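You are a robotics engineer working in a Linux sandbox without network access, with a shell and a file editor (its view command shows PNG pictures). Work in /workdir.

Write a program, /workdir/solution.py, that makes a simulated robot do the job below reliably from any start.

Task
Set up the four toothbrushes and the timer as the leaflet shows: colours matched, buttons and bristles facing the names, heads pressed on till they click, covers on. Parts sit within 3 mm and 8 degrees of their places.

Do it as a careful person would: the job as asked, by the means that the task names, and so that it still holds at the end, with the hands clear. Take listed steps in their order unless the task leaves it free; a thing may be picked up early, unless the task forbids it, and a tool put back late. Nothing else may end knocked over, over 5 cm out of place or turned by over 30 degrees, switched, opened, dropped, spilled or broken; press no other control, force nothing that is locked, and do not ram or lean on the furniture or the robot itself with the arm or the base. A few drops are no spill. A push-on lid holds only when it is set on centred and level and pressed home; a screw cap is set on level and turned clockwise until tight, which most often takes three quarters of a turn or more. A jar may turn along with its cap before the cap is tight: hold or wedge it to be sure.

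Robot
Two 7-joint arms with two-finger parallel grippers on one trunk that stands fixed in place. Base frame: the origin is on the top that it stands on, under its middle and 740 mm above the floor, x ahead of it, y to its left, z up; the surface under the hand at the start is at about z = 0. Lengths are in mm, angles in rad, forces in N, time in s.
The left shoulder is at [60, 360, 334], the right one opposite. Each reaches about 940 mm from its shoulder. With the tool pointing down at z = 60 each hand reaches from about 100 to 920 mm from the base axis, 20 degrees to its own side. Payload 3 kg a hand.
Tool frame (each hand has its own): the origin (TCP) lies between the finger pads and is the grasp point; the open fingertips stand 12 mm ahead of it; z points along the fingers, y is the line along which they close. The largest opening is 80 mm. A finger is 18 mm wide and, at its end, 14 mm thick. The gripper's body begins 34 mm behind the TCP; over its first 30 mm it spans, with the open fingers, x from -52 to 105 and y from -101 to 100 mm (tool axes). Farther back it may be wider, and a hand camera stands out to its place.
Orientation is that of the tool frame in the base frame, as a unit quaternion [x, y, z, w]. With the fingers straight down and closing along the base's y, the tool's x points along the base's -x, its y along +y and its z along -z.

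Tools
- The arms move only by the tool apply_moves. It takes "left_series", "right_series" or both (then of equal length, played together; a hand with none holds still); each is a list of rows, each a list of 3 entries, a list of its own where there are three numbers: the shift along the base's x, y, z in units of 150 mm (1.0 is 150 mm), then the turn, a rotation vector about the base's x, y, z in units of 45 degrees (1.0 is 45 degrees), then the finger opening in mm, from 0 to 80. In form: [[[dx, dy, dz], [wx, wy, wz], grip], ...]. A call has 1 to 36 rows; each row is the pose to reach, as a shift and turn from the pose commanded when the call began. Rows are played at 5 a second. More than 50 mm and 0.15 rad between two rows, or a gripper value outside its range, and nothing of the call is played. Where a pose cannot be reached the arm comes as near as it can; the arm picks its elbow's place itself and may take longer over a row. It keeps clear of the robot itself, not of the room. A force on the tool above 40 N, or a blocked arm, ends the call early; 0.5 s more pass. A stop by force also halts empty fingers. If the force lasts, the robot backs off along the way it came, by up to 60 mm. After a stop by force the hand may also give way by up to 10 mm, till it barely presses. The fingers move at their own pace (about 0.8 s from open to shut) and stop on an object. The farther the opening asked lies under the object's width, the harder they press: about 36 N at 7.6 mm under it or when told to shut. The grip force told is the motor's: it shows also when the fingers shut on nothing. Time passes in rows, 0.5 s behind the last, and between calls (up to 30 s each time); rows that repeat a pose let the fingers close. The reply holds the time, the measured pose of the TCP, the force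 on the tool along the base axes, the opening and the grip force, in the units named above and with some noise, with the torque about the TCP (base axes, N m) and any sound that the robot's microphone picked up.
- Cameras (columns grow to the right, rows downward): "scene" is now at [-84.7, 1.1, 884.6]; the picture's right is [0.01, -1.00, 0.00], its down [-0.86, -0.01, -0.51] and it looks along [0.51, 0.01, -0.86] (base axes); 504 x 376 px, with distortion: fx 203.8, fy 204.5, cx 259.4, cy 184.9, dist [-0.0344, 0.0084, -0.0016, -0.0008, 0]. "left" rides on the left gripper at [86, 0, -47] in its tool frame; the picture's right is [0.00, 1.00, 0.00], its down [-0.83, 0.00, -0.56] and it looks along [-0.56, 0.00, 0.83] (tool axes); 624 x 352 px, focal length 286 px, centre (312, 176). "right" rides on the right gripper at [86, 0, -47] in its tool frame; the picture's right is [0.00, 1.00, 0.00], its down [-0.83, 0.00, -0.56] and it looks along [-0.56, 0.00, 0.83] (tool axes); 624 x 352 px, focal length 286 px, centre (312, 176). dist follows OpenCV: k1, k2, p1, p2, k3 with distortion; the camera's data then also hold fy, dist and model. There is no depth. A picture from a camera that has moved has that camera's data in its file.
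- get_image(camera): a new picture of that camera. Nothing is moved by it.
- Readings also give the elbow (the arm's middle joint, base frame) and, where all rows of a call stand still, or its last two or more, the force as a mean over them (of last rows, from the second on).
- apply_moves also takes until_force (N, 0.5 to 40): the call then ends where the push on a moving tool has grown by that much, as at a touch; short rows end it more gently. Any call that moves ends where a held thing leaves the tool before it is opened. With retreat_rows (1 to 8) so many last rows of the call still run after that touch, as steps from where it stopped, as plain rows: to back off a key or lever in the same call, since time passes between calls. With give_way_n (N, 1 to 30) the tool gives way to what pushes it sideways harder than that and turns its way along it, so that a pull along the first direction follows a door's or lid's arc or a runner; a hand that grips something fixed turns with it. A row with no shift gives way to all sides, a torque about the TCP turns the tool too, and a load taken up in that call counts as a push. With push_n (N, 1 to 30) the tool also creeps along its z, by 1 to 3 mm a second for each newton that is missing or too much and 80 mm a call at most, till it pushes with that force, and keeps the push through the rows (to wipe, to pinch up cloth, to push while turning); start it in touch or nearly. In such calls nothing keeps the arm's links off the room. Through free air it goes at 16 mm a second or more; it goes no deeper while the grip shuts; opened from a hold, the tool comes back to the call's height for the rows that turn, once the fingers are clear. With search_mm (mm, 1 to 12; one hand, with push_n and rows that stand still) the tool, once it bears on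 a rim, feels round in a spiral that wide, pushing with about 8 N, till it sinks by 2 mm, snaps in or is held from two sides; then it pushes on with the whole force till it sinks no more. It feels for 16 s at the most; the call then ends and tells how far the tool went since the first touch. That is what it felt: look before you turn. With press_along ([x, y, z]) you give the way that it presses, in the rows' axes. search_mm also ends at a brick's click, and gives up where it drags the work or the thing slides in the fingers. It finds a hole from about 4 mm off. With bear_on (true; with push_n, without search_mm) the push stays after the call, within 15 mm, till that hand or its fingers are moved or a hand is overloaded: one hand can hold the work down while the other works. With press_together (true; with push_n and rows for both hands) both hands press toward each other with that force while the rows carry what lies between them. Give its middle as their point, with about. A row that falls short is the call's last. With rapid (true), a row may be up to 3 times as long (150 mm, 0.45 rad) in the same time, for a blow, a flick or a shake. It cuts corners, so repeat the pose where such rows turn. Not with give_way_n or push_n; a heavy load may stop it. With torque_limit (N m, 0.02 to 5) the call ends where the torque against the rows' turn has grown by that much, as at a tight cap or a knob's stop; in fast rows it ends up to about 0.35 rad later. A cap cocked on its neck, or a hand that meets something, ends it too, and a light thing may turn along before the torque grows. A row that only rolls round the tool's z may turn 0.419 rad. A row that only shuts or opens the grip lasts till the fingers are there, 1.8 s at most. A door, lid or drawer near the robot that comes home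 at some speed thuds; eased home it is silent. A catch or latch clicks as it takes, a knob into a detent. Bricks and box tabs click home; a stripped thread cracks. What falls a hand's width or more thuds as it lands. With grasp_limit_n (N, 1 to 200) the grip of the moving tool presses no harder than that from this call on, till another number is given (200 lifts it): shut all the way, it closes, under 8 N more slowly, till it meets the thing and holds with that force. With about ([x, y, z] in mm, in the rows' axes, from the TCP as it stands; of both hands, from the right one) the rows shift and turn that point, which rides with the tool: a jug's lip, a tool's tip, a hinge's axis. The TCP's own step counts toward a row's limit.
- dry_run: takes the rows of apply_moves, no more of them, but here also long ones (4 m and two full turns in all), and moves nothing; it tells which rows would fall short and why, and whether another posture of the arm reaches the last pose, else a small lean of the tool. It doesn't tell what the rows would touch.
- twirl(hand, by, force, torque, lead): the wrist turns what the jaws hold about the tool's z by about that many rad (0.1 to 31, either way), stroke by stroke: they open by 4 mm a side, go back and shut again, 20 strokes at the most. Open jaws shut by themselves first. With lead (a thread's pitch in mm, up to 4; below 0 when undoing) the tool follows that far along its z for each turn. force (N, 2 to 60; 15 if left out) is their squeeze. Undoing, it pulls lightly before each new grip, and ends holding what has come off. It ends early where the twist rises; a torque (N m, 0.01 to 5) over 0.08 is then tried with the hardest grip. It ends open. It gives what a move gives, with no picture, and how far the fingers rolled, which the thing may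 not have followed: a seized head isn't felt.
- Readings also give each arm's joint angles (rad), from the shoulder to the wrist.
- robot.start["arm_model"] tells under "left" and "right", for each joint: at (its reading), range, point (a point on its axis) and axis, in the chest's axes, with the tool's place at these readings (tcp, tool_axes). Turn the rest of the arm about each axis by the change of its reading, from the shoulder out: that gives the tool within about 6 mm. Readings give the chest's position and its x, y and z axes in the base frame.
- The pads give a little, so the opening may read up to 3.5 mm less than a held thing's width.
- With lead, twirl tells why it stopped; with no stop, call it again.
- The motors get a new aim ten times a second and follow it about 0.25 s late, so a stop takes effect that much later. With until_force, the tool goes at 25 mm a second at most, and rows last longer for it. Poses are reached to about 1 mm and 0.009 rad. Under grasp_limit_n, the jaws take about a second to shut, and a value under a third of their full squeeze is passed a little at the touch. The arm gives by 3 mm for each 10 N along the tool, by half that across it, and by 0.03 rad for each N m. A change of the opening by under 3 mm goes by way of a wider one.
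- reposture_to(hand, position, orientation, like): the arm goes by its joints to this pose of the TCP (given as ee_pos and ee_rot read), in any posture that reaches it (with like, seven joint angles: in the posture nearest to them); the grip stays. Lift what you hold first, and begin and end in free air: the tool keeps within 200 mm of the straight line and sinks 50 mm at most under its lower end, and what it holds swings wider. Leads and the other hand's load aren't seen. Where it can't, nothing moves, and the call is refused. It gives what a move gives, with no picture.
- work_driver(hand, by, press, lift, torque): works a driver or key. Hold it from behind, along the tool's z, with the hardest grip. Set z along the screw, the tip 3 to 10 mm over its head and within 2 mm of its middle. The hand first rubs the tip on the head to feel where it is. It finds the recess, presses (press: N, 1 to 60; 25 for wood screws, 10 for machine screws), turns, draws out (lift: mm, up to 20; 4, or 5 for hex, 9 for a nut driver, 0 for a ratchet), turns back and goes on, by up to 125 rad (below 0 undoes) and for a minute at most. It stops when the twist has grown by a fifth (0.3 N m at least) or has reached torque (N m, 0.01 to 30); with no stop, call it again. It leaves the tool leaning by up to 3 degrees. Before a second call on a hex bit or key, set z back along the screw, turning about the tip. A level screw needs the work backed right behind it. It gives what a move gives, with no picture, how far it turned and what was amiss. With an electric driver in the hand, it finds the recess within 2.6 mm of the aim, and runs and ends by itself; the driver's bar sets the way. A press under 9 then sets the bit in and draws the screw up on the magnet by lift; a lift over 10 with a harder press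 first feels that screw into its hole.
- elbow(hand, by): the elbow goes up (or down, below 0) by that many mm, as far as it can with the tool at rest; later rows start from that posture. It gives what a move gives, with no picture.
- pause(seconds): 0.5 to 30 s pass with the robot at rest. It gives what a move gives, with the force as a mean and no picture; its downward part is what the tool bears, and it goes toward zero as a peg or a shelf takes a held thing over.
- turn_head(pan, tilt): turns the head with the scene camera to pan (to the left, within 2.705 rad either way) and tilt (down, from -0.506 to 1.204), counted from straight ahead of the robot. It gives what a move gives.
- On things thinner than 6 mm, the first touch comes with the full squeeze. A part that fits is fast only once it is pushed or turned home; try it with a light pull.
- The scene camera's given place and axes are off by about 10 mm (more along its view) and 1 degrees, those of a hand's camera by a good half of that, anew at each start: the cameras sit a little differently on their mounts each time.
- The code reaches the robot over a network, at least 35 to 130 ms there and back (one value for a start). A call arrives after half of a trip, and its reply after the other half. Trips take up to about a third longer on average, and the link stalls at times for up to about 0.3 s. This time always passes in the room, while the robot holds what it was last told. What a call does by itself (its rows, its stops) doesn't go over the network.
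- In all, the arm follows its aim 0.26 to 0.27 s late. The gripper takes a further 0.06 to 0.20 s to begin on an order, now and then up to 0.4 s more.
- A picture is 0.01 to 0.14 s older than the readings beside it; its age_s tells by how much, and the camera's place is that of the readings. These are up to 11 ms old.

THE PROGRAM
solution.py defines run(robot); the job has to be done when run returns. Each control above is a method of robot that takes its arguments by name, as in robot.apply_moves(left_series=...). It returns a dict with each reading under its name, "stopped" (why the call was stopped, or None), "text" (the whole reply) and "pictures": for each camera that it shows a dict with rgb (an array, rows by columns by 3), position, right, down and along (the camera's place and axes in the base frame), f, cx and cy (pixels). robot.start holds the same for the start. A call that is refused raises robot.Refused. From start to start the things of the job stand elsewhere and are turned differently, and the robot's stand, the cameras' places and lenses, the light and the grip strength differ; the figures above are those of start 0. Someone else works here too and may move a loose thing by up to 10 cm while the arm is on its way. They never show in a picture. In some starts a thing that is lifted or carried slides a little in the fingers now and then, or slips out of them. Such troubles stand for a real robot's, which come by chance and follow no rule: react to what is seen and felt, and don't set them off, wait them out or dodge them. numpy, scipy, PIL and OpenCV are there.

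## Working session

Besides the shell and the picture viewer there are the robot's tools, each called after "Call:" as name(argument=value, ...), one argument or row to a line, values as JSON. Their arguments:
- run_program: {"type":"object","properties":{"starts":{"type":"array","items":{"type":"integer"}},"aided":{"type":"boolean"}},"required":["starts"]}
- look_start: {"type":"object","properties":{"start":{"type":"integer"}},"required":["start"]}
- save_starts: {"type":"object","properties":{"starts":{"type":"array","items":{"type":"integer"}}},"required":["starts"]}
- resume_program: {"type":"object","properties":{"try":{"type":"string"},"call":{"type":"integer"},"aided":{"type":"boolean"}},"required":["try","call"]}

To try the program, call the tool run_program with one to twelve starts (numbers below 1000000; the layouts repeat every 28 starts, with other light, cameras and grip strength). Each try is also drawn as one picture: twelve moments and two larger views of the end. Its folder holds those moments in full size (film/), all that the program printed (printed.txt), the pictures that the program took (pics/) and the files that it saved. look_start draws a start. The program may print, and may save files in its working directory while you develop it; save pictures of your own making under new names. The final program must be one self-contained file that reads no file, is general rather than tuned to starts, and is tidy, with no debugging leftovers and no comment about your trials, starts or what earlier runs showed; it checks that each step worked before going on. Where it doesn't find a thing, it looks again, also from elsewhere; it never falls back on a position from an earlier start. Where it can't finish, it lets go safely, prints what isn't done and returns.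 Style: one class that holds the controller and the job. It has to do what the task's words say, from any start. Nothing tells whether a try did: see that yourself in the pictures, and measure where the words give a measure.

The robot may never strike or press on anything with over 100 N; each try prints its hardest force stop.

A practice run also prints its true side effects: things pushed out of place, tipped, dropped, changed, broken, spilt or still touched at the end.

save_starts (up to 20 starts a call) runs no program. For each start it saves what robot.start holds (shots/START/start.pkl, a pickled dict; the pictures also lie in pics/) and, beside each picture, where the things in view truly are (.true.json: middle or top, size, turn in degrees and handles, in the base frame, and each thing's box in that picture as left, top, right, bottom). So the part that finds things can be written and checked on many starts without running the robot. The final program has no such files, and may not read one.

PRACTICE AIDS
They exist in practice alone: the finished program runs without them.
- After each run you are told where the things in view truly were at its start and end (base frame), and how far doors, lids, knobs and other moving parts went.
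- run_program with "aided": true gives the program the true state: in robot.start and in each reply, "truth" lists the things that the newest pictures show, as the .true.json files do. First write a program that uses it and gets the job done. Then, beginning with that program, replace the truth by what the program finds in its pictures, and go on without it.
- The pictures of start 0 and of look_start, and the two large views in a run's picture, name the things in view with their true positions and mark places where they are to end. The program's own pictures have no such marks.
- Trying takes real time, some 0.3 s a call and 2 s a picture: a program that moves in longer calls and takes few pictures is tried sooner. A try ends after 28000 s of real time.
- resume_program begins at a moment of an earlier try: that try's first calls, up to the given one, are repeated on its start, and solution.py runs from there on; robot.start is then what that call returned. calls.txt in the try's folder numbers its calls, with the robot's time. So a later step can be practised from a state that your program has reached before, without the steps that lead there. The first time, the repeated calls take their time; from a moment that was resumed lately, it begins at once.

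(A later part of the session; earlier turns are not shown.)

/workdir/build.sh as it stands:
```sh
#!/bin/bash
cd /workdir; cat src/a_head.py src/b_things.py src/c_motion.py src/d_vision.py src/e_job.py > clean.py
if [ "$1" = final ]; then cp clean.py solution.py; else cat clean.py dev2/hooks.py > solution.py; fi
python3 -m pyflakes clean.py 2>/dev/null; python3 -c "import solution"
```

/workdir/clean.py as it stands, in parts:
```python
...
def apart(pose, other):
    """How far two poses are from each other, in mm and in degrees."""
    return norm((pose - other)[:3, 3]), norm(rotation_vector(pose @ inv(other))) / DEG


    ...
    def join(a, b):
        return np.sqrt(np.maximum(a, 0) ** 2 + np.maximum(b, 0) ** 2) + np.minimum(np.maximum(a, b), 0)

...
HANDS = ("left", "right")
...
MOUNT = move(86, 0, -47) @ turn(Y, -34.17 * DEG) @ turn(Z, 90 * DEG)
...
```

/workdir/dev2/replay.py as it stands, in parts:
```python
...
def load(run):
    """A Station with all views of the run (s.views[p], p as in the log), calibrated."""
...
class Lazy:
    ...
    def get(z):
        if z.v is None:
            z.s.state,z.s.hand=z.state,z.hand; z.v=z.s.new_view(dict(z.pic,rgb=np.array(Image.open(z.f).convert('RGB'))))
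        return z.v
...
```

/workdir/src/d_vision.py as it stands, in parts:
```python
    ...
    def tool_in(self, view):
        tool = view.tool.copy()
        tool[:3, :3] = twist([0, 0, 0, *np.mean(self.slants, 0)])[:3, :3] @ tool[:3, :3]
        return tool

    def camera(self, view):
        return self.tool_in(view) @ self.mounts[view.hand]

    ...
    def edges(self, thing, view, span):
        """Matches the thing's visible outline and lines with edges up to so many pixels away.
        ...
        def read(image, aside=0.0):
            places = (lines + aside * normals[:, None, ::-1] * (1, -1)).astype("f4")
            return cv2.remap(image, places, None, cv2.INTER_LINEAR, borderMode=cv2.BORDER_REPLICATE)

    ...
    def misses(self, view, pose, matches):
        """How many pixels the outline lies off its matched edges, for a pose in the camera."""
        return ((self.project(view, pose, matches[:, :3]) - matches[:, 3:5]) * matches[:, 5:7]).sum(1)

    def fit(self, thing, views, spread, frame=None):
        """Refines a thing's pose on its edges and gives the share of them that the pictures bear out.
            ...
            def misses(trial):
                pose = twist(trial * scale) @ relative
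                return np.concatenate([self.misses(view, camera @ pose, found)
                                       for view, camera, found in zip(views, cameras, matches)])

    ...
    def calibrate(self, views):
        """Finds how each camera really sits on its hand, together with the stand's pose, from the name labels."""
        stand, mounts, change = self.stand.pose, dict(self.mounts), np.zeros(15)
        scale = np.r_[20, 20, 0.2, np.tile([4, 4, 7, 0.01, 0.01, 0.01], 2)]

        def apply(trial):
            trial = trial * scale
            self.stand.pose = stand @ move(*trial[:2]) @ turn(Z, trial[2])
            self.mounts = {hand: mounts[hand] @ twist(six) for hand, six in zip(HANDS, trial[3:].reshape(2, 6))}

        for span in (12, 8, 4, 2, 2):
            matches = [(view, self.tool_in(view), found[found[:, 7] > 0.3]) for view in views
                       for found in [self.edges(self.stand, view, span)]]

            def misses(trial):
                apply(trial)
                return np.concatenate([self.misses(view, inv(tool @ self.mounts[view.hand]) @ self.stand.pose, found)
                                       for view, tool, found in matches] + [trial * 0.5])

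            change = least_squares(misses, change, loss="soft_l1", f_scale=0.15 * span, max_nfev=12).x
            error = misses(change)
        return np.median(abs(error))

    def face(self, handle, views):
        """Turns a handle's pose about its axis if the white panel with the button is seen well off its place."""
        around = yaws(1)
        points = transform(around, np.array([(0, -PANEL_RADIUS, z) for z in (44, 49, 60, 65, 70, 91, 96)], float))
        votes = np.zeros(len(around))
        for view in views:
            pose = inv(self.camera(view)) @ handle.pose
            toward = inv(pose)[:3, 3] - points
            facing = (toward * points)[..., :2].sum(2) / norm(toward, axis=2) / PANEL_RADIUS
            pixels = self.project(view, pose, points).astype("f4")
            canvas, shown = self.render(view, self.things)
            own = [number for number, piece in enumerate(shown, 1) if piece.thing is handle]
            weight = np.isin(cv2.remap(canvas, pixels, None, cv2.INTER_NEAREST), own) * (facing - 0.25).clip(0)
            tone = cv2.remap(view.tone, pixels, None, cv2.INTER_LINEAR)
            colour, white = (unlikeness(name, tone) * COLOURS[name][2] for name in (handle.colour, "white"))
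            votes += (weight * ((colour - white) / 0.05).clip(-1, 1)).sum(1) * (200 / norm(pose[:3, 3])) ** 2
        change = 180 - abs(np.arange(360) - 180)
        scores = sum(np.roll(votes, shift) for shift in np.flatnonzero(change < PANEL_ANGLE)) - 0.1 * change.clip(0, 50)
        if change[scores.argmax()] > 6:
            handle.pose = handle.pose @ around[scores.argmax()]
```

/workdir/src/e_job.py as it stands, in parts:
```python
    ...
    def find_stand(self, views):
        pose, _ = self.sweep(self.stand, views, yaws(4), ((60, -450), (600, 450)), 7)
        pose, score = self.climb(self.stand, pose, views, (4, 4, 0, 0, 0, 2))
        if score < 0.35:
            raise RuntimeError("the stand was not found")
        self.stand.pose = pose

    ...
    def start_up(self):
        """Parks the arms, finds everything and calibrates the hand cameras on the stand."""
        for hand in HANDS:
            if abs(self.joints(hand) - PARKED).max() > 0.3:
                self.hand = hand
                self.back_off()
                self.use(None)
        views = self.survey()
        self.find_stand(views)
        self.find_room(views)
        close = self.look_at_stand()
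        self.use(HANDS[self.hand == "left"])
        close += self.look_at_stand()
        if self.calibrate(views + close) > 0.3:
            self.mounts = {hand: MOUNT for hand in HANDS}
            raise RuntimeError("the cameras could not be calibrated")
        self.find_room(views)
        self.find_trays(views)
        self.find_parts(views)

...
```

Call:
run_program(
  starts=[265,295,324,353,384,413,443,472],
  aided=true,
)

```text
start 265: the program ran to its end; ended at 2313 s after 2000 calls; force stops 0; side effects: none; picture: runs/022_start265/film.png
truly, at the start (base frame, mm): stone toothbrush stand middle [236.0, -114.0, 15.0], turned -163.0 degrees; blue toothbrush handle middle [404.0, 227.0, 78.0], turned -82.0 degrees; bristle cover middle [441.0, -207.0, 15.0], turned 103.0 degrees; pink toothbrush handle middle [390.0, 338.0, 78.0], turned -82.0 degrees; bristle cover middle [222.0, -355.0, 15.0], turned 104.0 degrees; green toothbrush handle middle [412.0, 172.0, 78.0], turned -82.0 degrees; bristle cover middle [390.0, -394.0, 19.0], turned 95.0 degrees; orange toothbrush handle middle [397.0, 283.0, 78.0], turned -82.0 degrees; bristle cover middle [507.0, -382.0, 15.0], turned 153.0 degrees; sand timer middle [298.0, -551.0, 47.0], turned 70.0 degrees; brush head middle [355.0, -301.0, 44.0], turned -90.0 degrees; brush head middle [355.0, -357.0, 44.0], turned -90.0 degrees; brush head middle [355.0, -413.0, 44.0], turned -90.0 degrees; brush head middle [355.0, -469.0, 44.0], turned -90.0 degrees; toothbrush leaflet middle [610.0, -45.0, 133.0], turned -85.0 degrees; baby oil bottle flip lid middle [675.0, 495.0, 147.0], turned to -0.0 degrees (shut 0.0, open 150.0)
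truly, at the end (base frame, mm): stone toothbrush stand middle [236.0, -114.0, 15.0], turned -163.0 degrees; blue toothbrush handle middle [346.0, -92.0, 82.0], turned -164.0 degrees; blue marker ring middle [347.0, -92.0, 130.0], turned -103.0 degrees; bristle cover middle [344.0, -88.0, 201.0], turned -163.0 degrees; pink toothbrush handle middle [293.0, -107.0, 82.0], turned -163.0 degrees; pink marker ring middle [293.0, -107.0, 130.0], turned -111.0 degrees; bristle cover middle [222.0, -355.0, 15.0], turned 104.0 degrees; green toothbrush handle middle [185.0, -140.0, 82.0], turned -163.0 degrees; green marker ring middle [185.0, -140.0, 130.0], turned -29.0 degrees; bristle cover middle [390.0, -394.0, 19.0], turned 95.0 degrees; orange toothbrush handle middle [131.0, -156.0, 82.0], turned -164.0 degrees; orange marker ring middle [131.0, -156.0, 130.0], turned -14.0 degrees; bristle cover middle [260.0, 29.0, 15.0], turned 30.0 degrees; sand timer middle [239.0, -123.0, 55.0], turned 162.0 degrees; brush head middle [292.0, -106.0, 174.0], turned -163.0 degrees; brush head middle [184.0, -138.0, 174.0], turned -163.0 degrees
truly, parts that move: baby oil bottle flip lid turns from 0 (shut) to 150 (open) degrees: -0 at the start, -0 to -0 on the way, -0 at the end
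Trouble: a part slipped out of the fingers
Trouble: a part slipped out of the fingers
Trouble: a part slipped out of the fingers
Trouble: the cover does not go in
Trouble: the cover does not go in
Trouble: the cover does not go in
Trouble: the cover does not go in
Trouble: the cover does not go in
Trouble: the cover does not go in
Trouble: the stand was not found
Trouble: the cover does not go in
Trouble: the cover does not go in
Not done: the cover at the blue place
Not done: the cover at the pink place
Not done: the cover at the green place
Not done: the cover at the orange place
real 3682

start 295: the program ran to its end; ended at 1737 s after 1237 calls; force stops 0; side effects: none; picture: runs/022_start295/film.png
truly, at the start (base frame, mm): stone toothbrush stand middle [221.0, -60.0, 15.0], turned -116.0 degrees; blue toothbrush handle middle [408.0, 211.0, 78.0], turned -93.0 degrees; pink toothbrush handle middle [414.0, 323.0, 78.0], turned -93.0 degrees; bristle cover middle [393.0, -101.0, 15.0], turned -175.0 degrees; green toothbrush handle middle [405.0, 155.0, 78.0], turned -93.0 degrees; bristle cover middle [287.0, -371.0, 19.0], turned -133.0 degrees; orange toothbrush handle middle [411.0, 267.0, 78.0], turned -93.0 degrees; bristle cover middle [467.0, -368.0, 15.0], turned 109.0 degrees; sand timer middle [610.0, -348.0, 47.0], turned -46.0 degrees; brush head middle [354.0, -298.0, 44.0], turned -89.0 degrees; brush head middle [355.0, -354.0, 44.0], turned -89.0 degrees; brush head middle [356.0, -410.0, 44.0], turned -89.0 degrees; brush head middle [356.0, -466.0, 44.0], turned -89.0 degrees; toothbrush leaflet middle [606.0, -60.0, 133.0], turned -87.0 degrees; brush head tray middle [355.0, -382.0, 10.0], turned -89.0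 degrees; cotton bud box middle [685.0, -515.0, 20.0], turned -96.0 degrees
truly, at the end (base frame, mm): stone toothbrush stand middle [221.0, -60.0, 15.0], turned -116.0 degrees; blue toothbrush handle middle [279.0, 36.0, 82.0], turned -118.0 degrees; blue marker ring middle [279.0, 36.0, 130.0], turned -117.0 degrees; bristle cover middle [203.0, -114.0, 201.0], turned 64.0 degrees; pink toothbrush handle middle [255.0, -14.0, 82.0], turned -116.0 degrees; pink marker ring middle [255.0, -14.0, 130.0], turned -116.0 degrees; bristle cover middle [277.0, 38.0, 201.0], turned -116.0 degrees; green toothbrush handle middle [205.0, -115.0, 82.0], turned -116.0 degrees; green marker ring middle [205.0, -115.0, 130.0], turned 64.0 degrees; bristle cover middle [252.0, -12.0, 201.0], turned -116.0 degrees; orange toothbrush handle middle [181.0, -165.0, 82.0], turned -116.0 degrees; orange marker ring middle [181.0, -166.0, 130.0], turned 49.0 degrees; bristle cover middle [481.0, -355.0, 10.0], turned 134.0 degrees; sand timer middle [231.0, -64.0, 55.0], turned 93.0 degrees; brush head middle [277.0, 37.0, 174.0], turned -116.0 degrees; brush head middle [179.0, -165.0, 174.0], turned -116.0 degrees
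truly, parts that move: baby oil bottle flip lid turns from 0 (shut) to 150 (open) degrees: -0 at the start, -0 to -0 on the way, -0 at the end
Trouble: a part slipped out of the fingers
Trouble: a part slipped out of the fingers
Trouble: a part slipped out of the fingers
Trouble: the cover cannot be reached
Trouble: the cover cannot be reached
Trouble: the cover cannot be reached
Trouble: the cover cannot be reached
Trouble: the cover cannot be reached
Trouble: the cover cannot be reached
Trouble: the cover cannot be reached
Trouble: the cover cannot be reached
Trouble: the cover cannot be reached
Not done: the cover at the orange place
real 2281

start 324: the program ran to its end; ended at 1193 s after 613 calls; force stops 0; side effects: none; picture: runs/022_start324/film.png
truly, at the start (base frame, mm): stone toothbrush stand middle [301.0, 68.0, 15.0], turned 149.0 degrees; blue toothbrush handle middle [395.0, 308.0, 78.0], turned -94.0 degrees; bristle cover middle [225.0, -291.0, 15.0], turned 166.0 degrees; pink toothbrush handle middle [403.0, 420.0, 78.0], turned -94.0 degrees; bristle cover middle [268.0, -490.0, 15.0], turned 177.0 degrees; green toothbrush handle middle [391.0, 253.0, 78.0], turned -94.0 degrees; green marker ring middle [313.0, 427.0, 14.0], turned -94.0 degrees; bristle cover middle [403.0, -85.0, 15.0], turned 161.0 degrees; orange toothbrush handle middle [399.0, 364.0, 78.0], turned -94.0 degrees; bristle cover middle [212.0, -194.0, 15.0], turned -66.0 degrees; sand timer middle [292.0, -116.0, 47.0], turned -120.0 degrees; brush head middle [371.0, -209.0, 44.0], turned -90.0 degrees; brush head middle [371.0, -265.0, 44.0], turned -90.0 degrees; brush head middle [371.0, -321.0, 44.0], turned -90.0 degrees; brush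 head middle [371.0, -377.0, 44.0], turned -90.0 degrees; toothbrush leaflet middle [597.0, 41.0, 133.0], turned -88.0 degrees
truly, at the end (base frame, mm): stone toothbrush stand middle [301.0, 68.0, 15.0], turned 149.0 degrees; blue toothbrush handle middle [392.0, 2.0, 82.0], turned 149.0 degrees; blue marker ring middle [309.0, 371.0, 14.0], turned -94.0 degrees; bristle cover middle [225.0, -291.0, 15.0], turned 166.0 degrees; pink toothbrush handle middle [344.0, 30.0, 82.0], turned 149.0 degrees; pink marker ring middle [301.0, 259.0, 14.0], turned -94.0 degrees; bristle cover middle [268.0, -490.0, 15.0], turned 177.0 degrees; green toothbrush handle middle [427.0, 136.0, 13.0], turned -99.0 degrees; green marker ring middle [313.0, 427.0, 14.0], turned -94.0 degrees; bristle cover middle [403.0, -85.0, 15.0], turned 161.0 degrees; orange toothbrush handle middle [399.0, 364.0, 78.0], turned -94.0 degrees; orange marker ring middle [305.0, 315.0, 14.0], turned -94.0 degrees; bristle cover middle [212.0, -194.0, 15.0], turned -66.0 degrees; sand timer middle [295.0, 59.0, 55.0], turned -106.0 degrees; brush head middle [371.0, -209.0, 44.0], turned -90.0 degrees; brush head middle [371.0, -265.0, 44.0], turned -90.0 degrees
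Trouble: a part slipped out of the fingers
Trouble: the handle cannot be reached
Trouble: the handle cannot be reached
Trouble: the handle cannot be reached
Trouble: the handle cannot be reached
Trouble: the handle cannot be reached
Trouble: the handle cannot be reached
Trouble: the handle cannot be reached
Trouble: the handle cannot be reached
Trouble: the handle cannot be reached
Trouble: the handle cannot be reached
Trouble: the handle cannot be reached
Not done: the handle at the green place
Not done: the handle at the orange place
Not done: the ring at the blue place
Not done: the ring at the pink place
Not done: the ring at the green place
Not done: the ring at the orange place
Not done: the head at the blue place
Not done: the head at the pink place
Not done: the head at the green place
Not done: the head at the orange place
Not done: the cover at the blue place
Not done: the cover at the pink place
Not done: the cover at the green place
Not done: the cover at the orange place
real 1721

start 353: the program ran to its end; ended at 1755 s after 1205 calls; force stops 5, the hardest at 43 N; side effects: brush head on the floor; picture: runs/022_start353/film.png
truly, at the start (base frame, mm): stone toothbrush stand middle [217.0, 24.0, 15.0], turned 113.0 degrees; blue toothbrush handle middle [399.0, 304.0, 78.0], turned -92.0 degrees; blue marker ring middle [311.0, 363.0, 14.0], turned -92.0 degrees; bristle cover middle [376.0, -456.0, 15.0], turned -84.0 degrees; pink toothbrush handle middle [403.0, 416.0, 78.0], turned -92.0 degrees; pink marker ring middle [307.0, 251.0, 14.0], turned -92.0 degrees; bristle cover middle [208.0, -308.0, 15.0], turned 117.0 degrees; green toothbrush handle middle [397.0, 248.0, 78.0], turned -92.0 degrees; green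 marker ring middle [314.0, 419.0, 14.0], turned -92.0 degrees; bristle cover middle [441.0, -83.0, 15.0], turned 136.0 degrees; orange toothbrush handle middle [401.0, 360.0, 78.0], turned -92.0 degrees; orange marker ring middle [309.0, 307.0, 14.0], turned -92.0 degrees; bristle cover middle [438.0, -355.0, 19.0], turned 8.0 degrees; sand timer middle [500.0, -304.0, 47.0], turned 75.0 degrees; brush head middle [355.0, -201.0, 44.0], turned -90.0 degrees; brush head middle [355.0, -257.0, 44.0], turned -90.0 degrees
truly, at the end (base frame, mm): stone toothbrush stand middle [217.0, 24.0, 15.0], turned 113.0 degrees; blue toothbrush handle middle [252.0, -83.0, 82.0], turned 112.0 degrees; blue marker ring middle [252.0, -83.0, 130.0], turned -87.0 degrees; bristle cover middle [376.0, -456.0, 15.0], turned -84.0 degrees; pink toothbrush handle middle [230.0, -32.0, 82.0], turned 114.0 degrees; pink marker ring middle [230.0, -32.0, 130.0], turned -156.0 degrees; bristle cover middle [208.0, -308.0, 15.0], turned 117.0 degrees; green toothbrush handle middle [186.0, 72.0, 82.0], turned 113.0 degrees; green marker ring middle [185.0, 72.0, 130.0], turned 163.0 degrees; bristle cover middle [441.0, -83.0, 15.0], turned 136.0 degrees; orange toothbrush handle middle [163.0, 123.0, 82.0], turned 114.0 degrees; orange marker ring middle [163.0, 123.0, 130.0], turned -126.0 degrees; bristle cover middle [438.0, -355.0, 19.0], turned 8.0 degrees; sand timer middle [208.0, 20.0, 55.0], turned -85.0 degrees; brush head middle [254.0, -82.0, 174.0], turned 113.0 degrees; brush head middle [338.0, 95.0, 7.0], turned 37.0 degrees
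Trouble: a part slipped out of the fingers
Trouble: a part slipped out of the fingers
Trouble: a part slipped out of the fingers
Trouble: the hand did not get to its place
Trouble: the hand did not get to its place
Trouble: the head did not stay where it was put
Trouble: the hand did not get to its place
Trouble: the hand did not get to its place
Trouble: the head did not stay where it was put
Trouble: the hand did not get to its place
Trouble: a part slipped out of the fingers
Trouble: the head cannot be reached
Not done: the head at the pink place
Not done: the head at the green place
Not done: the head at the orange place
Not done: the cover at the blue place
Not done: the cover at the pink place
Not done: the cover at the green place
Not done: the cover at the orange place
real 2453

start 384: the program ran to its end; ended at 1494 s after 1194 calls; force stops 0; side effects: none; picture: runs/022_start384/film.png
truly, at the start (base frame, mm): stone toothbrush stand middle [236.0, -69.0, 15.0], turned 134.0 degrees; blue toothbrush handle middle [410.0, 206.0, 78.0], turned -91.0 degrees; bristle cover middle [438.0, -51.0, 15.0], turned -31.0 degrees; pink toothbrush handle middle [413.0, 318.0, 78.0], turned -91.0 degrees; bristle cover middle [438.0, -567.0, 15.0], turned 178.0 degrees; green toothbrush handle middle [409.0, 150.0, 78.0], turned -91.0 degrees; bristle cover middle [434.0, -283.0, 19.0], turned -111.0 degrees; orange toothbrush handle middle [412.0, 262.0, 78.0], turned -91.0 degrees; bristle cover middle [212.0, -289.0, 15.0], turned 121.0 degrees; sand timer middle [503.0, -360.0, 47.0], turned -62.0 degrees; brush head middle [355.0, -301.0, 44.0], turned -90.0 degrees; brush head middle [355.0, -357.0, 44.0], turned -90.0 degrees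; brush head middle [355.0, -413.0, 44.0], turned -90.0 degrees; brush head middle [355.0, -469.0, 44.0], turned -90.0 degrees; toothbrush leaflet middle [603.0, -22.0, 133.0], turned -87.0 degrees; brush head tray middle [355.0, -385.0, 10.0], turned -90.0 degrees
truly, at the end (base frame, mm): stone toothbrush stand middle [236.0, -69.0, 15.0], turned 134.0 degrees; blue toothbrush handle middle [307.0, -156.0, 82.0], turned 134.0 degrees; blue marker ring middle [307.0, -156.0, 130.0], turned 153.0 degrees; bristle cover middle [270.0, -114.0, 201.0], turned -46.0 degrees; pink toothbrush handle middle [268.0, -115.0, 82.0], turned 134.0 degrees; pink marker ring middle [268.0, -116.0, 130.0], turned -120.0 degrees; bristle cover middle [309.0, -154.0, 201.0], turned -46.0 degrees; green toothbrush handle middle [189.0, -36.0, 82.0], turned 134.0 degrees; green marker ring middle [189.0, -36.0, 130.0], turned -153.0 degrees; bristle cover middle [152.0, 8.0, 201.0], turned -45.0 degrees; orange toothbrush handle middle [150.0, 5.0, 82.0], turned 134.0 degrees; orange marker ring middle [150.0, 5.0, 130.0], turned -120.0 degrees; bristle cover middle [192.0, -34.0, 201.0], turned -46.0 degrees; sand timer middle [229.0, -77.0, 55.0], turned 41.0 degrees; brush head middle [309.0, -155.0, 174.0], turned 134.0 degrees; brush head middle [151.0, 6.0, 174.0], turned 135.0 degrees
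truly, parts that move: baby oil bottle flip lid turns from 0 (shut) to 150 (open) degrees: -0 at the start, -0 to -0 on the way, -0 at the end
Trouble: a part slipped out of the fingers
Trouble: a part slipped out of the fingers
Trouble: a part slipped out of the fingers
Trouble: the hand did not get to its place
real 2116

start 413: the program ran to its end; ended at 1697 s after 1324 calls; force stops 0; side effects: none; picture: runs/022_start413/film.png
truly, at the start (base frame, mm): stone toothbrush stand middle [345.0, 84.0, 15.0], turned -99.0 degrees; blue toothbrush handle middle [392.0, 361.0, 78.0], turned -89.0 degrees; bristle cover middle [512.0, -228.0, 15.0], turned 117.0 degrees; pink toothbrush handle middle [390.0, 473.0, 78.0], turned -89.0 degrees; bristle cover middle [244.0, 153.0, 15.0], turned 155.0 degrees; green toothbrush handle middle [393.0, 305.0, 78.0], turned -89.0 degrees; bristle cover middle [387.0, -292.0, 19.0], turned 134.0 degrees; orange toothbrush handle middle [391.0, 417.0, 78.0], turned -89.0 degrees; bristle cover middle [447.0, -384.0, 15.0], turned 21.0 degrees; sand timer middle [200.0, -188.0, 47.0], turned -44.0 degrees; brush head middle [360.0, -147.0, 44.0], turned -94.0 degrees; brush head middle [356.0, -202.0, 44.0], turned -94.0 degrees; brush head middle [352.0, -258.0, 44.0], turned -94.0 degrees; brush head middle [349.0, -314.0, 44.0], turned -94.0 degrees; toothbrush leaflet middle [612.0, 64.0, 133.0], turned -90.0 degrees; baby oil bottle flip lid middle [675.0, 645.0, 147.0], turned to -0.0 degrees (shut 0.0, open 150.0)
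truly, at the end (base frame, mm): stone toothbrush stand middle [345.0, 84.0, 15.0], turned -99.0 degrees; blue toothbrush handle middle [373.0, 193.0, 82.0], turned -101.0 degrees; bristle cover middle [512.0, -228.0, 15.0], turned 117.0 degrees; pink toothbrush handle middle [466.0, 93.0, 74.0], turned -90.0 degrees; pink marker ring middle [303.0, 303.0, 14.0], turned -89.0 degrees; bristle cover middle [244.0, 153.0, 15.0], turned 155.0 degrees; green toothbrush handle middle [393.0, 305.0, 78.0], turned -89.0 degrees; bristle cover middle [387.0, -292.0, 19.0], turned 134.0 degrees; orange toothbrush handle middle [391.0, 417.0, 78.0], turned -89.0 degrees; bristle cover middle [447.0, -384.0, 15.0], turned 21.0 degrees; sand timer middle [356.0, 82.0, 55.0], turned 77.0 degrees; brush head middle [360.0, -147.0, 44.0], turned -94.0 degrees; brush head middle [356.0, -202.0, 44.0], turned -94.0 degrees; brush head middle [352.0, -258.0, 44.0], turned -94.0 degrees; brush head middle [349.0, -314.0, 44.0], turned -94.0 degrees
truly, parts that move: baby oil bottle flip lid turns from 0 (shut) to 150 (open) degrees: -0 at the start, -0 to -0 on the way, -0 at the end
Trouble: the cameras could not be calibrated
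Trouble: the cameras could not be calibrated
Trouble: the stand is not where it was seen
Trouble: the stand is not where it was seen
Trouble: the stand is not where it was seen
Trouble: the timer does not go in
Trouble: the stand is not where it was seen
Trouble: the timer does not go in
Trouble: the stand is not where it was seen
Trouble: the timer does not go in
Trouble: the stand is not where it was seen
Trouble: the stand is not where it was seen
Not done: the handle at the pink place
Not done: the handle at the green place
Not done: the handle at the orange place
Not done: the ring at the blue place
Not done: the ring at the pink place
Not done: the ring at the green place
Not done: the ring at the orange place
Not done: the head at the blue place
Not done: the head at the pink place
Not done: the head at the green place
Not done: the head at the orange place
Not done: the cover at the blue place
Not done: the cover at the pink place
Not done: the cover at the green place
Not done: the cover at the orange place
real 2358

start 443: the program ran to its end; ended at 1937 s after 1365 calls; force stops 0; side effects: none; picture: runs/022_start443/film.png
truly, at the start (base frame, mm): stone toothbrush stand middle [322.0, 101.0, 15.0], turned -85.0 degrees; blue toothbrush handle middle [403.0, 405.0, 78.0], turned -88.0 degrees; blue marker ring middle [311.0, 458.0, 14.0], turned -88.0 degrees; bristle cover middle [249.0, -360.0, 15.0], turned 125.0 degrees; pink toothbrush handle middle [399.0, 517.0, 78.0], turned -88.0 degrees; pink marker ring middle [314.0, 346.0, 14.0], turned -88.0 degrees; bristle cover middle [414.0, 118.0, 15.0], turned 21.0 degrees; green toothbrush handle middle [404.0, 349.0, 78.0], turned -88.0 degrees; green marker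 ring middle [309.0, 514.0, 14.0], turned -88.0 degrees; bristle cover middle [207.0, -42.0, 15.0], turned 98.0 degrees; orange toothbrush handle middle [401.0, 461.0, 78.0], turned -88.0 degrees; orange marker ring middle [313.0, 402.0, 14.0], turned -88.0 degrees; bristle cover middle [228.0, -309.0, 15.0], turned 129.0 degrees; sand timer middle [424.0, 39.0, 47.0], turned -120.0 degrees; brush head middle [355.0, -101.0, 44.0], turned -90.0 degrees; brush head middle [355.0, -157.0, 44.0], turned -90.0 degrees
truly, at the end (base frame, mm): stone toothbrush stand middle [322.0, 101.0, 15.0], turned -85.0 degrees; blue toothbrush handle middle [324.0, 214.0, 82.0], turned -85.0 degrees; blue marker ring middle [324.0, 214.0, 130.0], turned -129.0 degrees; bristle cover middle [334.0, 47.0, 201.0], turned 95.0 degrees; pink toothbrush handle middle [328.0, 158.0, 82.0], turned -85.0 degrees; pink marker ring middle [328.0, 158.0, 130.0], turned -159.0 degrees; bristle cover middle [397.0, 129.0, 10.0], turned 58.0 degrees; green toothbrush handle middle [337.0, 46.0, 82.0], turned -87.0 degrees; green marker ring middle [337.0, 47.0, 130.0], turned -175.0 degrees; bristle cover middle [321.0, 213.0, 201.0], turned 94.0 degrees; orange toothbrush handle middle [342.0, -9.0, 82.0], turned -85.0 degrees; orange marker ring middle [342.0, -9.0, 130.0], turned 35.0 degrees; bristle cover middle [324.0, 159.0, 201.0], turned 94.0 degrees; sand timer middle [333.0, 102.0, 55.0], turned -179.0 degrees; brush head middle [340.0, -9.0, 174.0], turned -85.0 degrees; brush head middle [321.0, 214.0, 174.0], turned -86.0 degrees
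Trouble: the cover is not where it was seen
Trouble: a part slipped out of the fingers
Trouble: a part slipped out of the fingers
Trouble: the fingers met something on the way to the ring
Trouble: a part slipped out of the fingers
Trouble: the cover cannot be reached
Trouble: the cover cannot be reached
Trouble: the cover cannot be reached
Trouble: the cover cannot be reached
Trouble: the cover cannot be reached
Trouble: the cover cannot be reached
Trouble: the cover cannot be reached
Not done: the cover at the orange place
real 2543

start 472: the program ran to its end; ended at 1417 s after 1054 calls; force stops 0; side effects: none; picture: runs/022_start472/film.png
truly, at the start (base frame, mm): stone toothbrush stand middle [275.0, -25.0, 15.0], turned -90.0 degrees; blue toothbrush handle middle [360.0, 261.0, 78.0], turned -90.0 degrees; blue marker ring middle [271.0, 317.0, 14.0], turned -90.0 degrees; bristle cover middle [366.0, -432.0, 19.0], turned 176.0 degrees; pink toothbrush handle middle [361.0, 373.0, 78.0], turned -90.0 degrees; pink marker ring middle [270.0, 205.0, 14.0], turned -90.0 degrees; bristle cover middle [307.0, -498.0, 15.0], turned 84.0 degrees; green toothbrush handle middle [360.0, 205.0, 78.0], turned -90.0 degrees; green marker ring middle [271.0, 373.0, 14.0], turned -90.0 degrees; bristle cover middle [163.0, -172.0, 15.0], turned 174.0 degrees; orange toothbrush handle middle [361.0, 317.0, 78.0], turned -90.0 degrees; orange marker ring middle [270.0, 261.0, 14.0], turned -90.0 degrees; bristle cover middle [428.0, -415.0, 15.0], turned 136.0 degrees; sand timer middle [378.0, 1.0, 47.0], turned -18.0 degrees; brush head middle [295.0, -246.0, 44.0], turned -93.0 degrees; brush head middle [291.0, -302.0, 44.0], turned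 -93.0 degrees
truly, at the end (base frame, mm): stone toothbrush stand middle [275.0, -25.0, 15.0], turned -90.0 degrees; blue toothbrush handle middle [285.0, 87.0, 82.0], turned -90.0 degrees; blue marker ring middle [285.0, 87.0, 130.0], turned -120.0 degrees; bristle cover middle [282.0, -81.0, 201.0], turned -91.0 degrees; pink toothbrush handle middle [285.0, 31.0, 82.0], turned -89.0 degrees; pink marker ring middle [285.0, 31.0, 130.0], turned 84.0 degrees; bristle cover middle [282.0, 31.0, 201.0], turned 90.0 degrees; green toothbrush handle middle [286.0, -81.0, 82.0], turned -90.0 degrees; green marker ring middle [286.0, -81.0, 130.0], turned -15.0 degrees; bristle cover middle [282.0, -137.0, 201.0], turned -90.0 degrees; orange toothbrush handle middle [286.0, -137.0, 82.0], turned -90.0 degrees; orange marker ring middle [286.0, -137.0, 130.0], turned 103.0 degrees; bristle cover middle [281.0, 87.0, 201.0], turned -90.0 degrees; sand timer middle [286.0, -25.0, 55.0], turned -33.0 degrees; brush head middle [283.0, -81.0, 174.0], turned -90.0 degrees; brush head middle [283.0, 87.0, 174.0], turned -90.0 degrees
Trouble: a part slipped out of the fingers
Trouble: a part slipped out of the fingers
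Trouble: there is no clear way for the arm
Trouble: there is no clear way for the arm
real 2052
```

```bash
cd /workdir; grep -h "^cal" runs/022*/log.txt runs/021*/log.txt | cut -c1-130 | sed 's/\(cal 0\.[0-9][0-9]\)[0-9]*/\1/'; python3 dev2/replay.py 022_start413 0.6 4 1 2 3 4 5 6 7 8 9 10 11 12 13 14 15 16 17 18
```

```text
cal 0.13 [235.7 -114.0 0.0 -0.0 -0.0 -163.3] [0.6 2.4 6.5 0.3 0.0 -0.1] [-5.4 1.4 -3.6 0.3 -0.1 0.8]
cal 0.08 [221.0 -59.9 -0.0 -0.0 -0.0 -115.9] [1.1 -0.7 -6.3 -0.3 0.1 -0.5] [-2.2 -0.9 6.5 0.3 0.2 -0.2]
cal 0.11 [300.5 68.2 0.0 0.0 0.0 149.0] [-2.1 -1.2 5.4 0.4 0.3 -0.4] [-3.2 -2.3 6.3 0.5 0.8 -0.1]
cal 0.08 [217.3 24.0 0.0 0.0 0.0 113.4] [-0.5 2.0 -9.8 0.1 0.5 0.4] [-0.6 4.5 -1.5 0.1 0.7 0.4]
cal 0.09 [235.6 -68.7 -0.0 0.0 0.0 134.4] [2.0 4.0 1.6 0.2 -0.2 0.1] [4.7 -1.4 2.5 0.2 0.1 -0.1]
cal 0.37 [352.0 77.8 0.0 -0.0 -0.0 -99.4] [-0.9 -11.4 4.2 -1.2 -0.1 -0.3] [-6.6 6.3 5.6 0.6 1.5 0.4]
cal 0.40 [351.9 78.7 0.0 -0.0 -0.0 -99.2] [-1.5 -9.8 4.3 -0.8 0.1 -0.5] [-6.6 9.4 4.7 1.4 1.5 0.4]
cal 0.29 [349.3 79.7 0.0 -0.0 -0.0 -99.8] [5.2 -10.9 4.4 -0.8 -1.0 0.2] [-0.5 4.9 0.7 0.7 0.9 0.5]
cal 0.11 [322.1 101.4 0.0 0.0 0.0 -85.3] [0.9 -10.1 6.8 -0.3 0.4 0.3] [-0.9 -0.9 -0.4 0.5 0.2 0.1]
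cal 0.12 [274.9 -25.2 0.0 -0.0 -0.0 -90.0] [-2.0 2.8 6.9 -0.7 0.1 0.1] [3.3 -5.5 0.5 0.3 0.5 0.4]
cal 0.08 [307.4 0.0 0.0 0.0 0.0 137.5] [-4.9 7.5 -4.0 -0.3 0.2 -0.4] [-2.5 3.1 0.0 0.9 0.8 -0.1]
cal 0.08 [220.4 -2.2 0.0 -0.0 -0.0 -127.7] [-1.0 -2.4 -3.5 0.2 -0.4 0.2] [-0.9 -3.2 -3.5 0.2 0.6 -0.1]
cal 0.12 [214.8 -95.7 0.0 -0.0 -0.0 -158.4] [-4.2 0.7 2.9 0.1 0.4 -0.1] [-5.2 -3.0 -10.5 0.1 -0.0 -0.1]
cal 0.08 [238.1 -55.0 0.0 0.0 0.0 16.7] [9.0 2.8 9.5 0.4 0.1 0.1] [1.2 -5.7 -4.3 0.2 -0.7 -0.3]
cal 0.09 [255.3 134.3 0.0 0.0 0.0 179.8] [4.0 2.5 13.3 0.0 -0.2 -0.1] [-2.0 -1.7 2.2 -0.1 0.1 0.4]
cal 0.10 [220.9 -43.9 0.0 0.0 0.0 164.0] [-2.6 -2.6 1.0 0.2 -0.4 0.4] [-1.1 2.6 -1.3 0.3 -0.2 -0.3]
cal 0.10 [271.2 32.5 -0.0 -0.0 -0.0 -166.6] [-4.9 2.1 7.3 -0.7 -0.3 -0.3] [-3.3 3.6 4.3 0.2 0.5 -0.0]
cal 0.14 [231.7 -62.6 0.0 0.0 0.0 -53.1] [-2.6 3.7 -1.0 -0.3 -0.1 -0.3] [3.4 -0.2 -4.2 -0.6 -0.6 0.2]
cal 0.08 [208.0 -63.5 0.0 0.0 0.0 128.6] [-3.0 5.5 5.8 -0.3 -0.0 -0.7] [4.2 -4.8 -2.3 -0.3 -0.4 -0.3]
cal 0.08 [231.8 41.9 0.0 0.0 0.0 44.3] [-2.2 3.0 3.9 -0.3 -0.1 -0.6] [2.9 -0.8 -14.0 -0.1 -0.1 -0.1]
```

View /tmp/a.png

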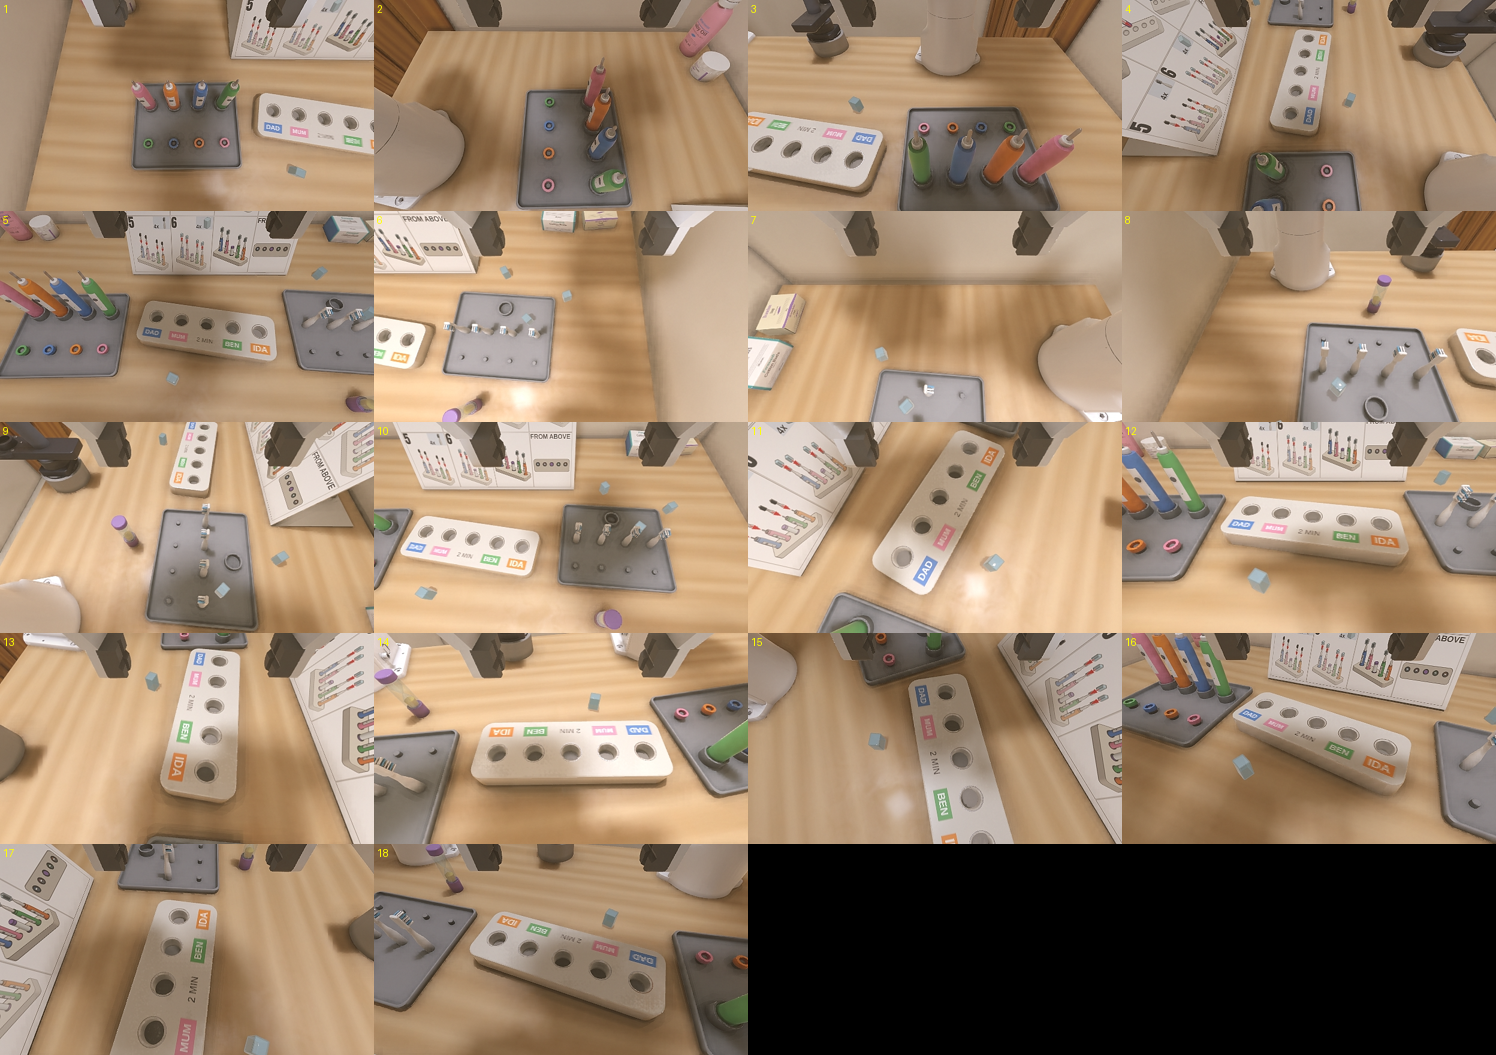

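```bash
cd /workdir; python3 - <<'E'
def sub(p,a,b):
    s=open(p).read(); assert s.count(a)==1,(p,a); open(p,'w').write(s.replace(a,b))
def between(p,a,b,new):
    s=open(p).read(); i=s.index(a); j=s.index(b,i); open(p,'w').write(s[:i]+new+s[j:])
V='src/d_vision.py'
between(V,'        for span in (12, 8, 4, 2, 2):','    def face(','''        def misses(trial, matches):
            apply(trial)
            return np.concatenate([self.misses(view, inv(tool @ self.mounts[view.hand]) @ self.stand.pose, found)
                                   for view, tool, found in matches] + [trial * 0.5])

        for leeway in (8, 3, 0.5):
            matches = []
            for view in views:
                apply(change)
                support = self.fit(self.stand, [view], (leeway, leeway, leeway / 2, 0, 0, leeway / 6))
                found = self.edges(self.stand, view, 2)
                matches.append((view, self.tool_in(view), found[(found[:, 7] > 0.3) & (support > 0.4)]))
            change = least_squares(misses, change, loss="soft_l1", f_scale=0.3, max_nfev=20, args=[matches]).x
        apply(change)
        return min(self.fit(self.stand, [view for view in views if view.hand == hand], np.zeros(6)) for hand in HANDS)

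''')
sub(V,'''together with the stand's pose, from the name labels."""''','''together with the stand's pose, from the name labels.

        Gives the share of their outlines that fits then, for the worse camera."""''')
sub('src/e_job.py','self.calibrate(views + close) > 0.3','self.calibrate(views + close) < 0.55')
E
./build.sh; cat > dev2/cal.py <<'E'
from replay import *
for run in sys.argv[1:]:
    s=load(run); v=[x.get() for x in s.views[1:19]]; old=dict(s.mounts); s.mounts={h:MOUNT for h in HANDS}; s.stand.pose=None; s.find_stand(v[:10]); p0=s.stand.pose; t0=time.time()
    T=[t for L in s.views[1:19] for t in L.truth or [] if t['name'].endswith('stand')][0]
    r=s.calibrate(v)
    print(run[-8:],'%.2f %.0fs'%(r,time.time()-t0),'init',(p0[:2,3]-T['centre'][:2]).round(1),'err',(s.stand.pose[:2,3]-T['centre'][:2]).round(1),*['%.1f/%.2f'%apart(old[h],s.mounts[h]) for h in HANDS],flush=True)
E
cd dev2; (python3 cal.py 022_start413 022_start443 022_start265 021_start89 021_start235 021_start57 021_start177 021_start206 022_start353 >/tmp/o1 2>&1 & python3 cal.py 022_start472 022_start324 021_start30 021_start119 021_start42 020_start1 020_start3 020_start14 020_start0 > /tmp/o2 2>&1; wait; cat /tmp/o1 /tmp/o2)
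```

```text
start413 0.86 7s init [ 9.  -6.4] err [0.4 0. ] 0.0/0.00 0.0/0.00
start443 0.88 7s init [ 4.1 -3. ] err [0.1 0.4] 0.0/0.00 0.0/0.00
start265 0.84 8s init [-4.4 -3.2] err [-0.3 -0. ] 0.0/0.00 0.0/0.00
_start89 0.84 13s init [ 2.3 -7.6] err [-0.2 -0.1] 0.0/0.00 0.0/0.00
start235 0.86 10s init [-3.   0.7] err [0.3 0.3] 0.0/0.00 0.0/0.00
_start57 0.82 7s init [-2. -2.] err [-0.3  0.4] 0.0/0.00 0.0/0.00
start177 0.85 10s init [-1.2  0. ] err [-0.2  0.3] 0.0/0.00 0.0/0.00
start206 0.86 8s init [-6.1 -3.7] err [0.1 0. ] 0.0/0.00 0.0/0.00
start353 0.84 4s init [2.  0.7] err [0.3 0. ] 0.0/0.00 0.0/0.00
start472 0.85 8s init [ 3.7 -4.9] err [-0.1 -0.2] 0.0/0.00 0.0/0.00
start324 0.87 9s init [2.3 0.9] err [-0.5  0.2] 0.0/0.00 0.0/0.00
_start30 0.87 8s init [ 3.5 -1.9] err [-0.1  0.1] 0.0/0.00 0.0/0.00
start119 0.86 9s init [-8.7  7.6] err [0.4 0. ] 0.0/0.00 0.0/0.00
_start42 0.85 9s init [0.3 4.5] err [0.2 0.5] 0.0/0.00 0.0/0.00
0_start1 0.85 9s init [ 2.4 -3.4] err [-0.3  0.3] 0.0/0.00 0.0/0.00
0_start3 0.85 9s init [0.3 2.1] err [-0.3 -0.1] 0.0/0.00 0.1/0.01
_start14 0.84 10s init [-6.8  5.6] err [0.1 0.5] 0.0/0.00 0.0/0.00
0_start0 0.85 9s init [-1.1 -2.5] err [ 0.3 -0.3] 0.0/0.00 0.0/0.00
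```

```bash
cd /workdir; sed -i 's/self.calibrate(views + close) < 0.55/self.calibrate(views + close) < 0.6/' src/e_job.py; cat > dr <<'E'
#!/usr/bin/env python3
"""dr runglob : what follows each drop, in short"""
import sys,re,glob
for run in sorted(sum([glob.glob('/workdir/runs/'+a) for a in sys.argv[1:]],[])):
    print('==',run.split('/')[-1]); on=0; last=''; row=''
    for l in open(run+'/log.txt'):
        l=re.sub(r'-?0\.0\b','0',l.strip().replace('np.float64','')); w=l.split()
        if not w: continue
        if w[0]=='DROP' or 'slip' in w[1:2] and not on: on=1; print(row+'\n'*bool(row)+' '.join(w[:3]),end=' '); row=''
        if not on: continue
        t=''
        if w[0]=='find': t='F:%s%s'%(w[1][:2],w[2][0])
        elif w[2:3]==['refine']:
            m=re.search(r'\[(.*?)\].*?(TRUE d\[(.*?)\] yaw \S+( tilt \d+)?|$)',l); d=max(abs(float(x)) for x in m[3].split()) if m[3] else 0
            t='%s:r%s'%(w[1],w[6][1:])+('(%.0f)'%d if d>1.5 else '')+(m[4] or '').replace(' tilt ','t')
        elif w[0]=='plan': t='P'+re.sub(r"[(')]|,|\[.*\]",'',' '.join(w[1:-2])).replace('left','L').replace('right','R').replace(' ','')[:11]
        elif w[0]=='!!': t='!!'+' '.join(w[-3:])
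        elif w[0]=='insert':
            t='I'+w[1][0]
            if w[1]=='True': on=0
        if t and len(row)<330: row+=' '+t
    print(row)
E
chmod +x dr; ./dr '022*' | grep -v '^$'
```

```text
== 022_start265
DROP handle:pink over  !!of the fingers p47:r.74 F:haT PRpink4.3 p48:r.59 p49:r.59 IT
DROP ring:pink low  !!of the fingers p92:r.66t12 F:riT PLpink3.5 p93:r.57t12 p94:r.49t12 IT
DROP cover:aqua over  !!of the fingers F:coF PRblue2.4 p164:r.60 p165:r.59 !!not go in PRblue0.5 !!not go in PRNone3.9 p184:r.62 PLblue2.7 p185:r.57 p186:r.49 !!not go in PLblue0.8 !!not go in PLNone1.3 p205:r.54 PLblue2.1 p206:r.60 p207:r.56 !!not go in PLblue0.9 !!not go in !!was not found PLNone1.2 p231:r.52 PLblue2.1 p232:r.58 p233:r.54 !!not go in
== 022_start295
DROP handle:pink lift  !!of the fingers p45:r.69 F:haT PLpink5.0 p46:r.72 p47:r.72 IT
DROP ring:blue lift  !!of the fingers p83:r.86 F:riT PLblue3.8 p84:r.89 p85:r.83 IT
DROP cover:aqua low  !!of the fingers p159:r.31(5)t90 p159:r.68t90 F:coF p162:r.64t90 PLpink7.7 p163:r.71 p164:r.63 IT
== 022_start324
DROP handle:green way  !!of the fingers p52:r.40(60)t90 F:haF p55:r.32(59)t90 !!cannot be reached p65:r.43(50)t90 F:haF p68:r.31(51)t90 !!cannot be reached !!cannot be reached !!cannot be reached p98:r.45 F:heT !!cannot be reached !!cannot be reached !!cannot be reached !!cannot be reached !!cannot be reached p148:r.49 F:heT !!cannot be reached !!cannot be reached
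== 022_start353
DROP timer:purple lift  !!of the fingers p31:r.09(34)t90 p31:r.74t90 F:tiF p34:r.67t90 PRNone16.4 p35:r.53t90 p36:r.49t90 p41:r.54t90 PLpurple16.8 p42:r.67t90 p43:r.62t90 IT
DROP ring:green lift  !!of the fingers p107:r.66t40 F:riT p107:r.51(112) F:heT PLgreen6.0 p108:r.58t40 p109:r.51t40 IT
DROP head:white over  !!of the fingers p136:r.15(134)t2 p136:r.47(195)t2 F:heF p139:r.41(194)t2 PRblue4.7 p140:r.49 p141:r.47 !!to its place PRblue1.2 !!to its place PRNone1.4 p158:r.00(64)t91 p161:r.00(63)t91 !!it was put p171:r.50(277)t91 F:heT PLblue6.9 p172:r.54(231) p173:r.54(231) !!to its place PLblue1.2 !!to its place PLNone1.7 p190:r.17(33)t91
== 022_start384
DROP timer:purple lift  !!of the fingers p38:r.82 F:tiT PRpurple3.2 p39:r.77 p40:r.77 IT
DROP handle:green over  !!of the fingers p74:r.76 F:haT PRgreen4.2 p75:r.68 p76:r.65 IT
DROP ring:blue way  !!of the fingers p105:r.82 F:riT PLblue6.1 p106:r.79 p107:r.79 IT
== 022_start413
== 022_start443
DROP timer:purple way  !!of the fingers p43:r.12(64)t90 p43:r.68t90 F:tiF p46:r.60t90 PLpurple18.5 p47:r.77t90 p48:r.73t90 IT
DROP ring:pink way  !!of the fingers p105:r.79 F:riT PLpink7.7 p106:r.66 p107:r.65 !!to the ring PLpink8.5 p118:r.69 p119:r.65 IT
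DROP cover:aqua way  !!of the fingers p186:r.27(5)t90 p186:r.66t90 F:coF p189:r.69t90 PLpink6.4 p190:r.71 p191:r.67 IT
== 022_start472
DROP handle:blue lift  !!of the fingers p38:r.71 F:haT PLblue4.7 p39:r.72 p40:r.68 IT
DROP ring:pink way  !!of the fingers p90:r.86t180 F:riT p90:r.57(112) F:heT p90:r.53(56) F:heT PRpink8.7 p91:r.63t180 p92:r.59t180 IT
```

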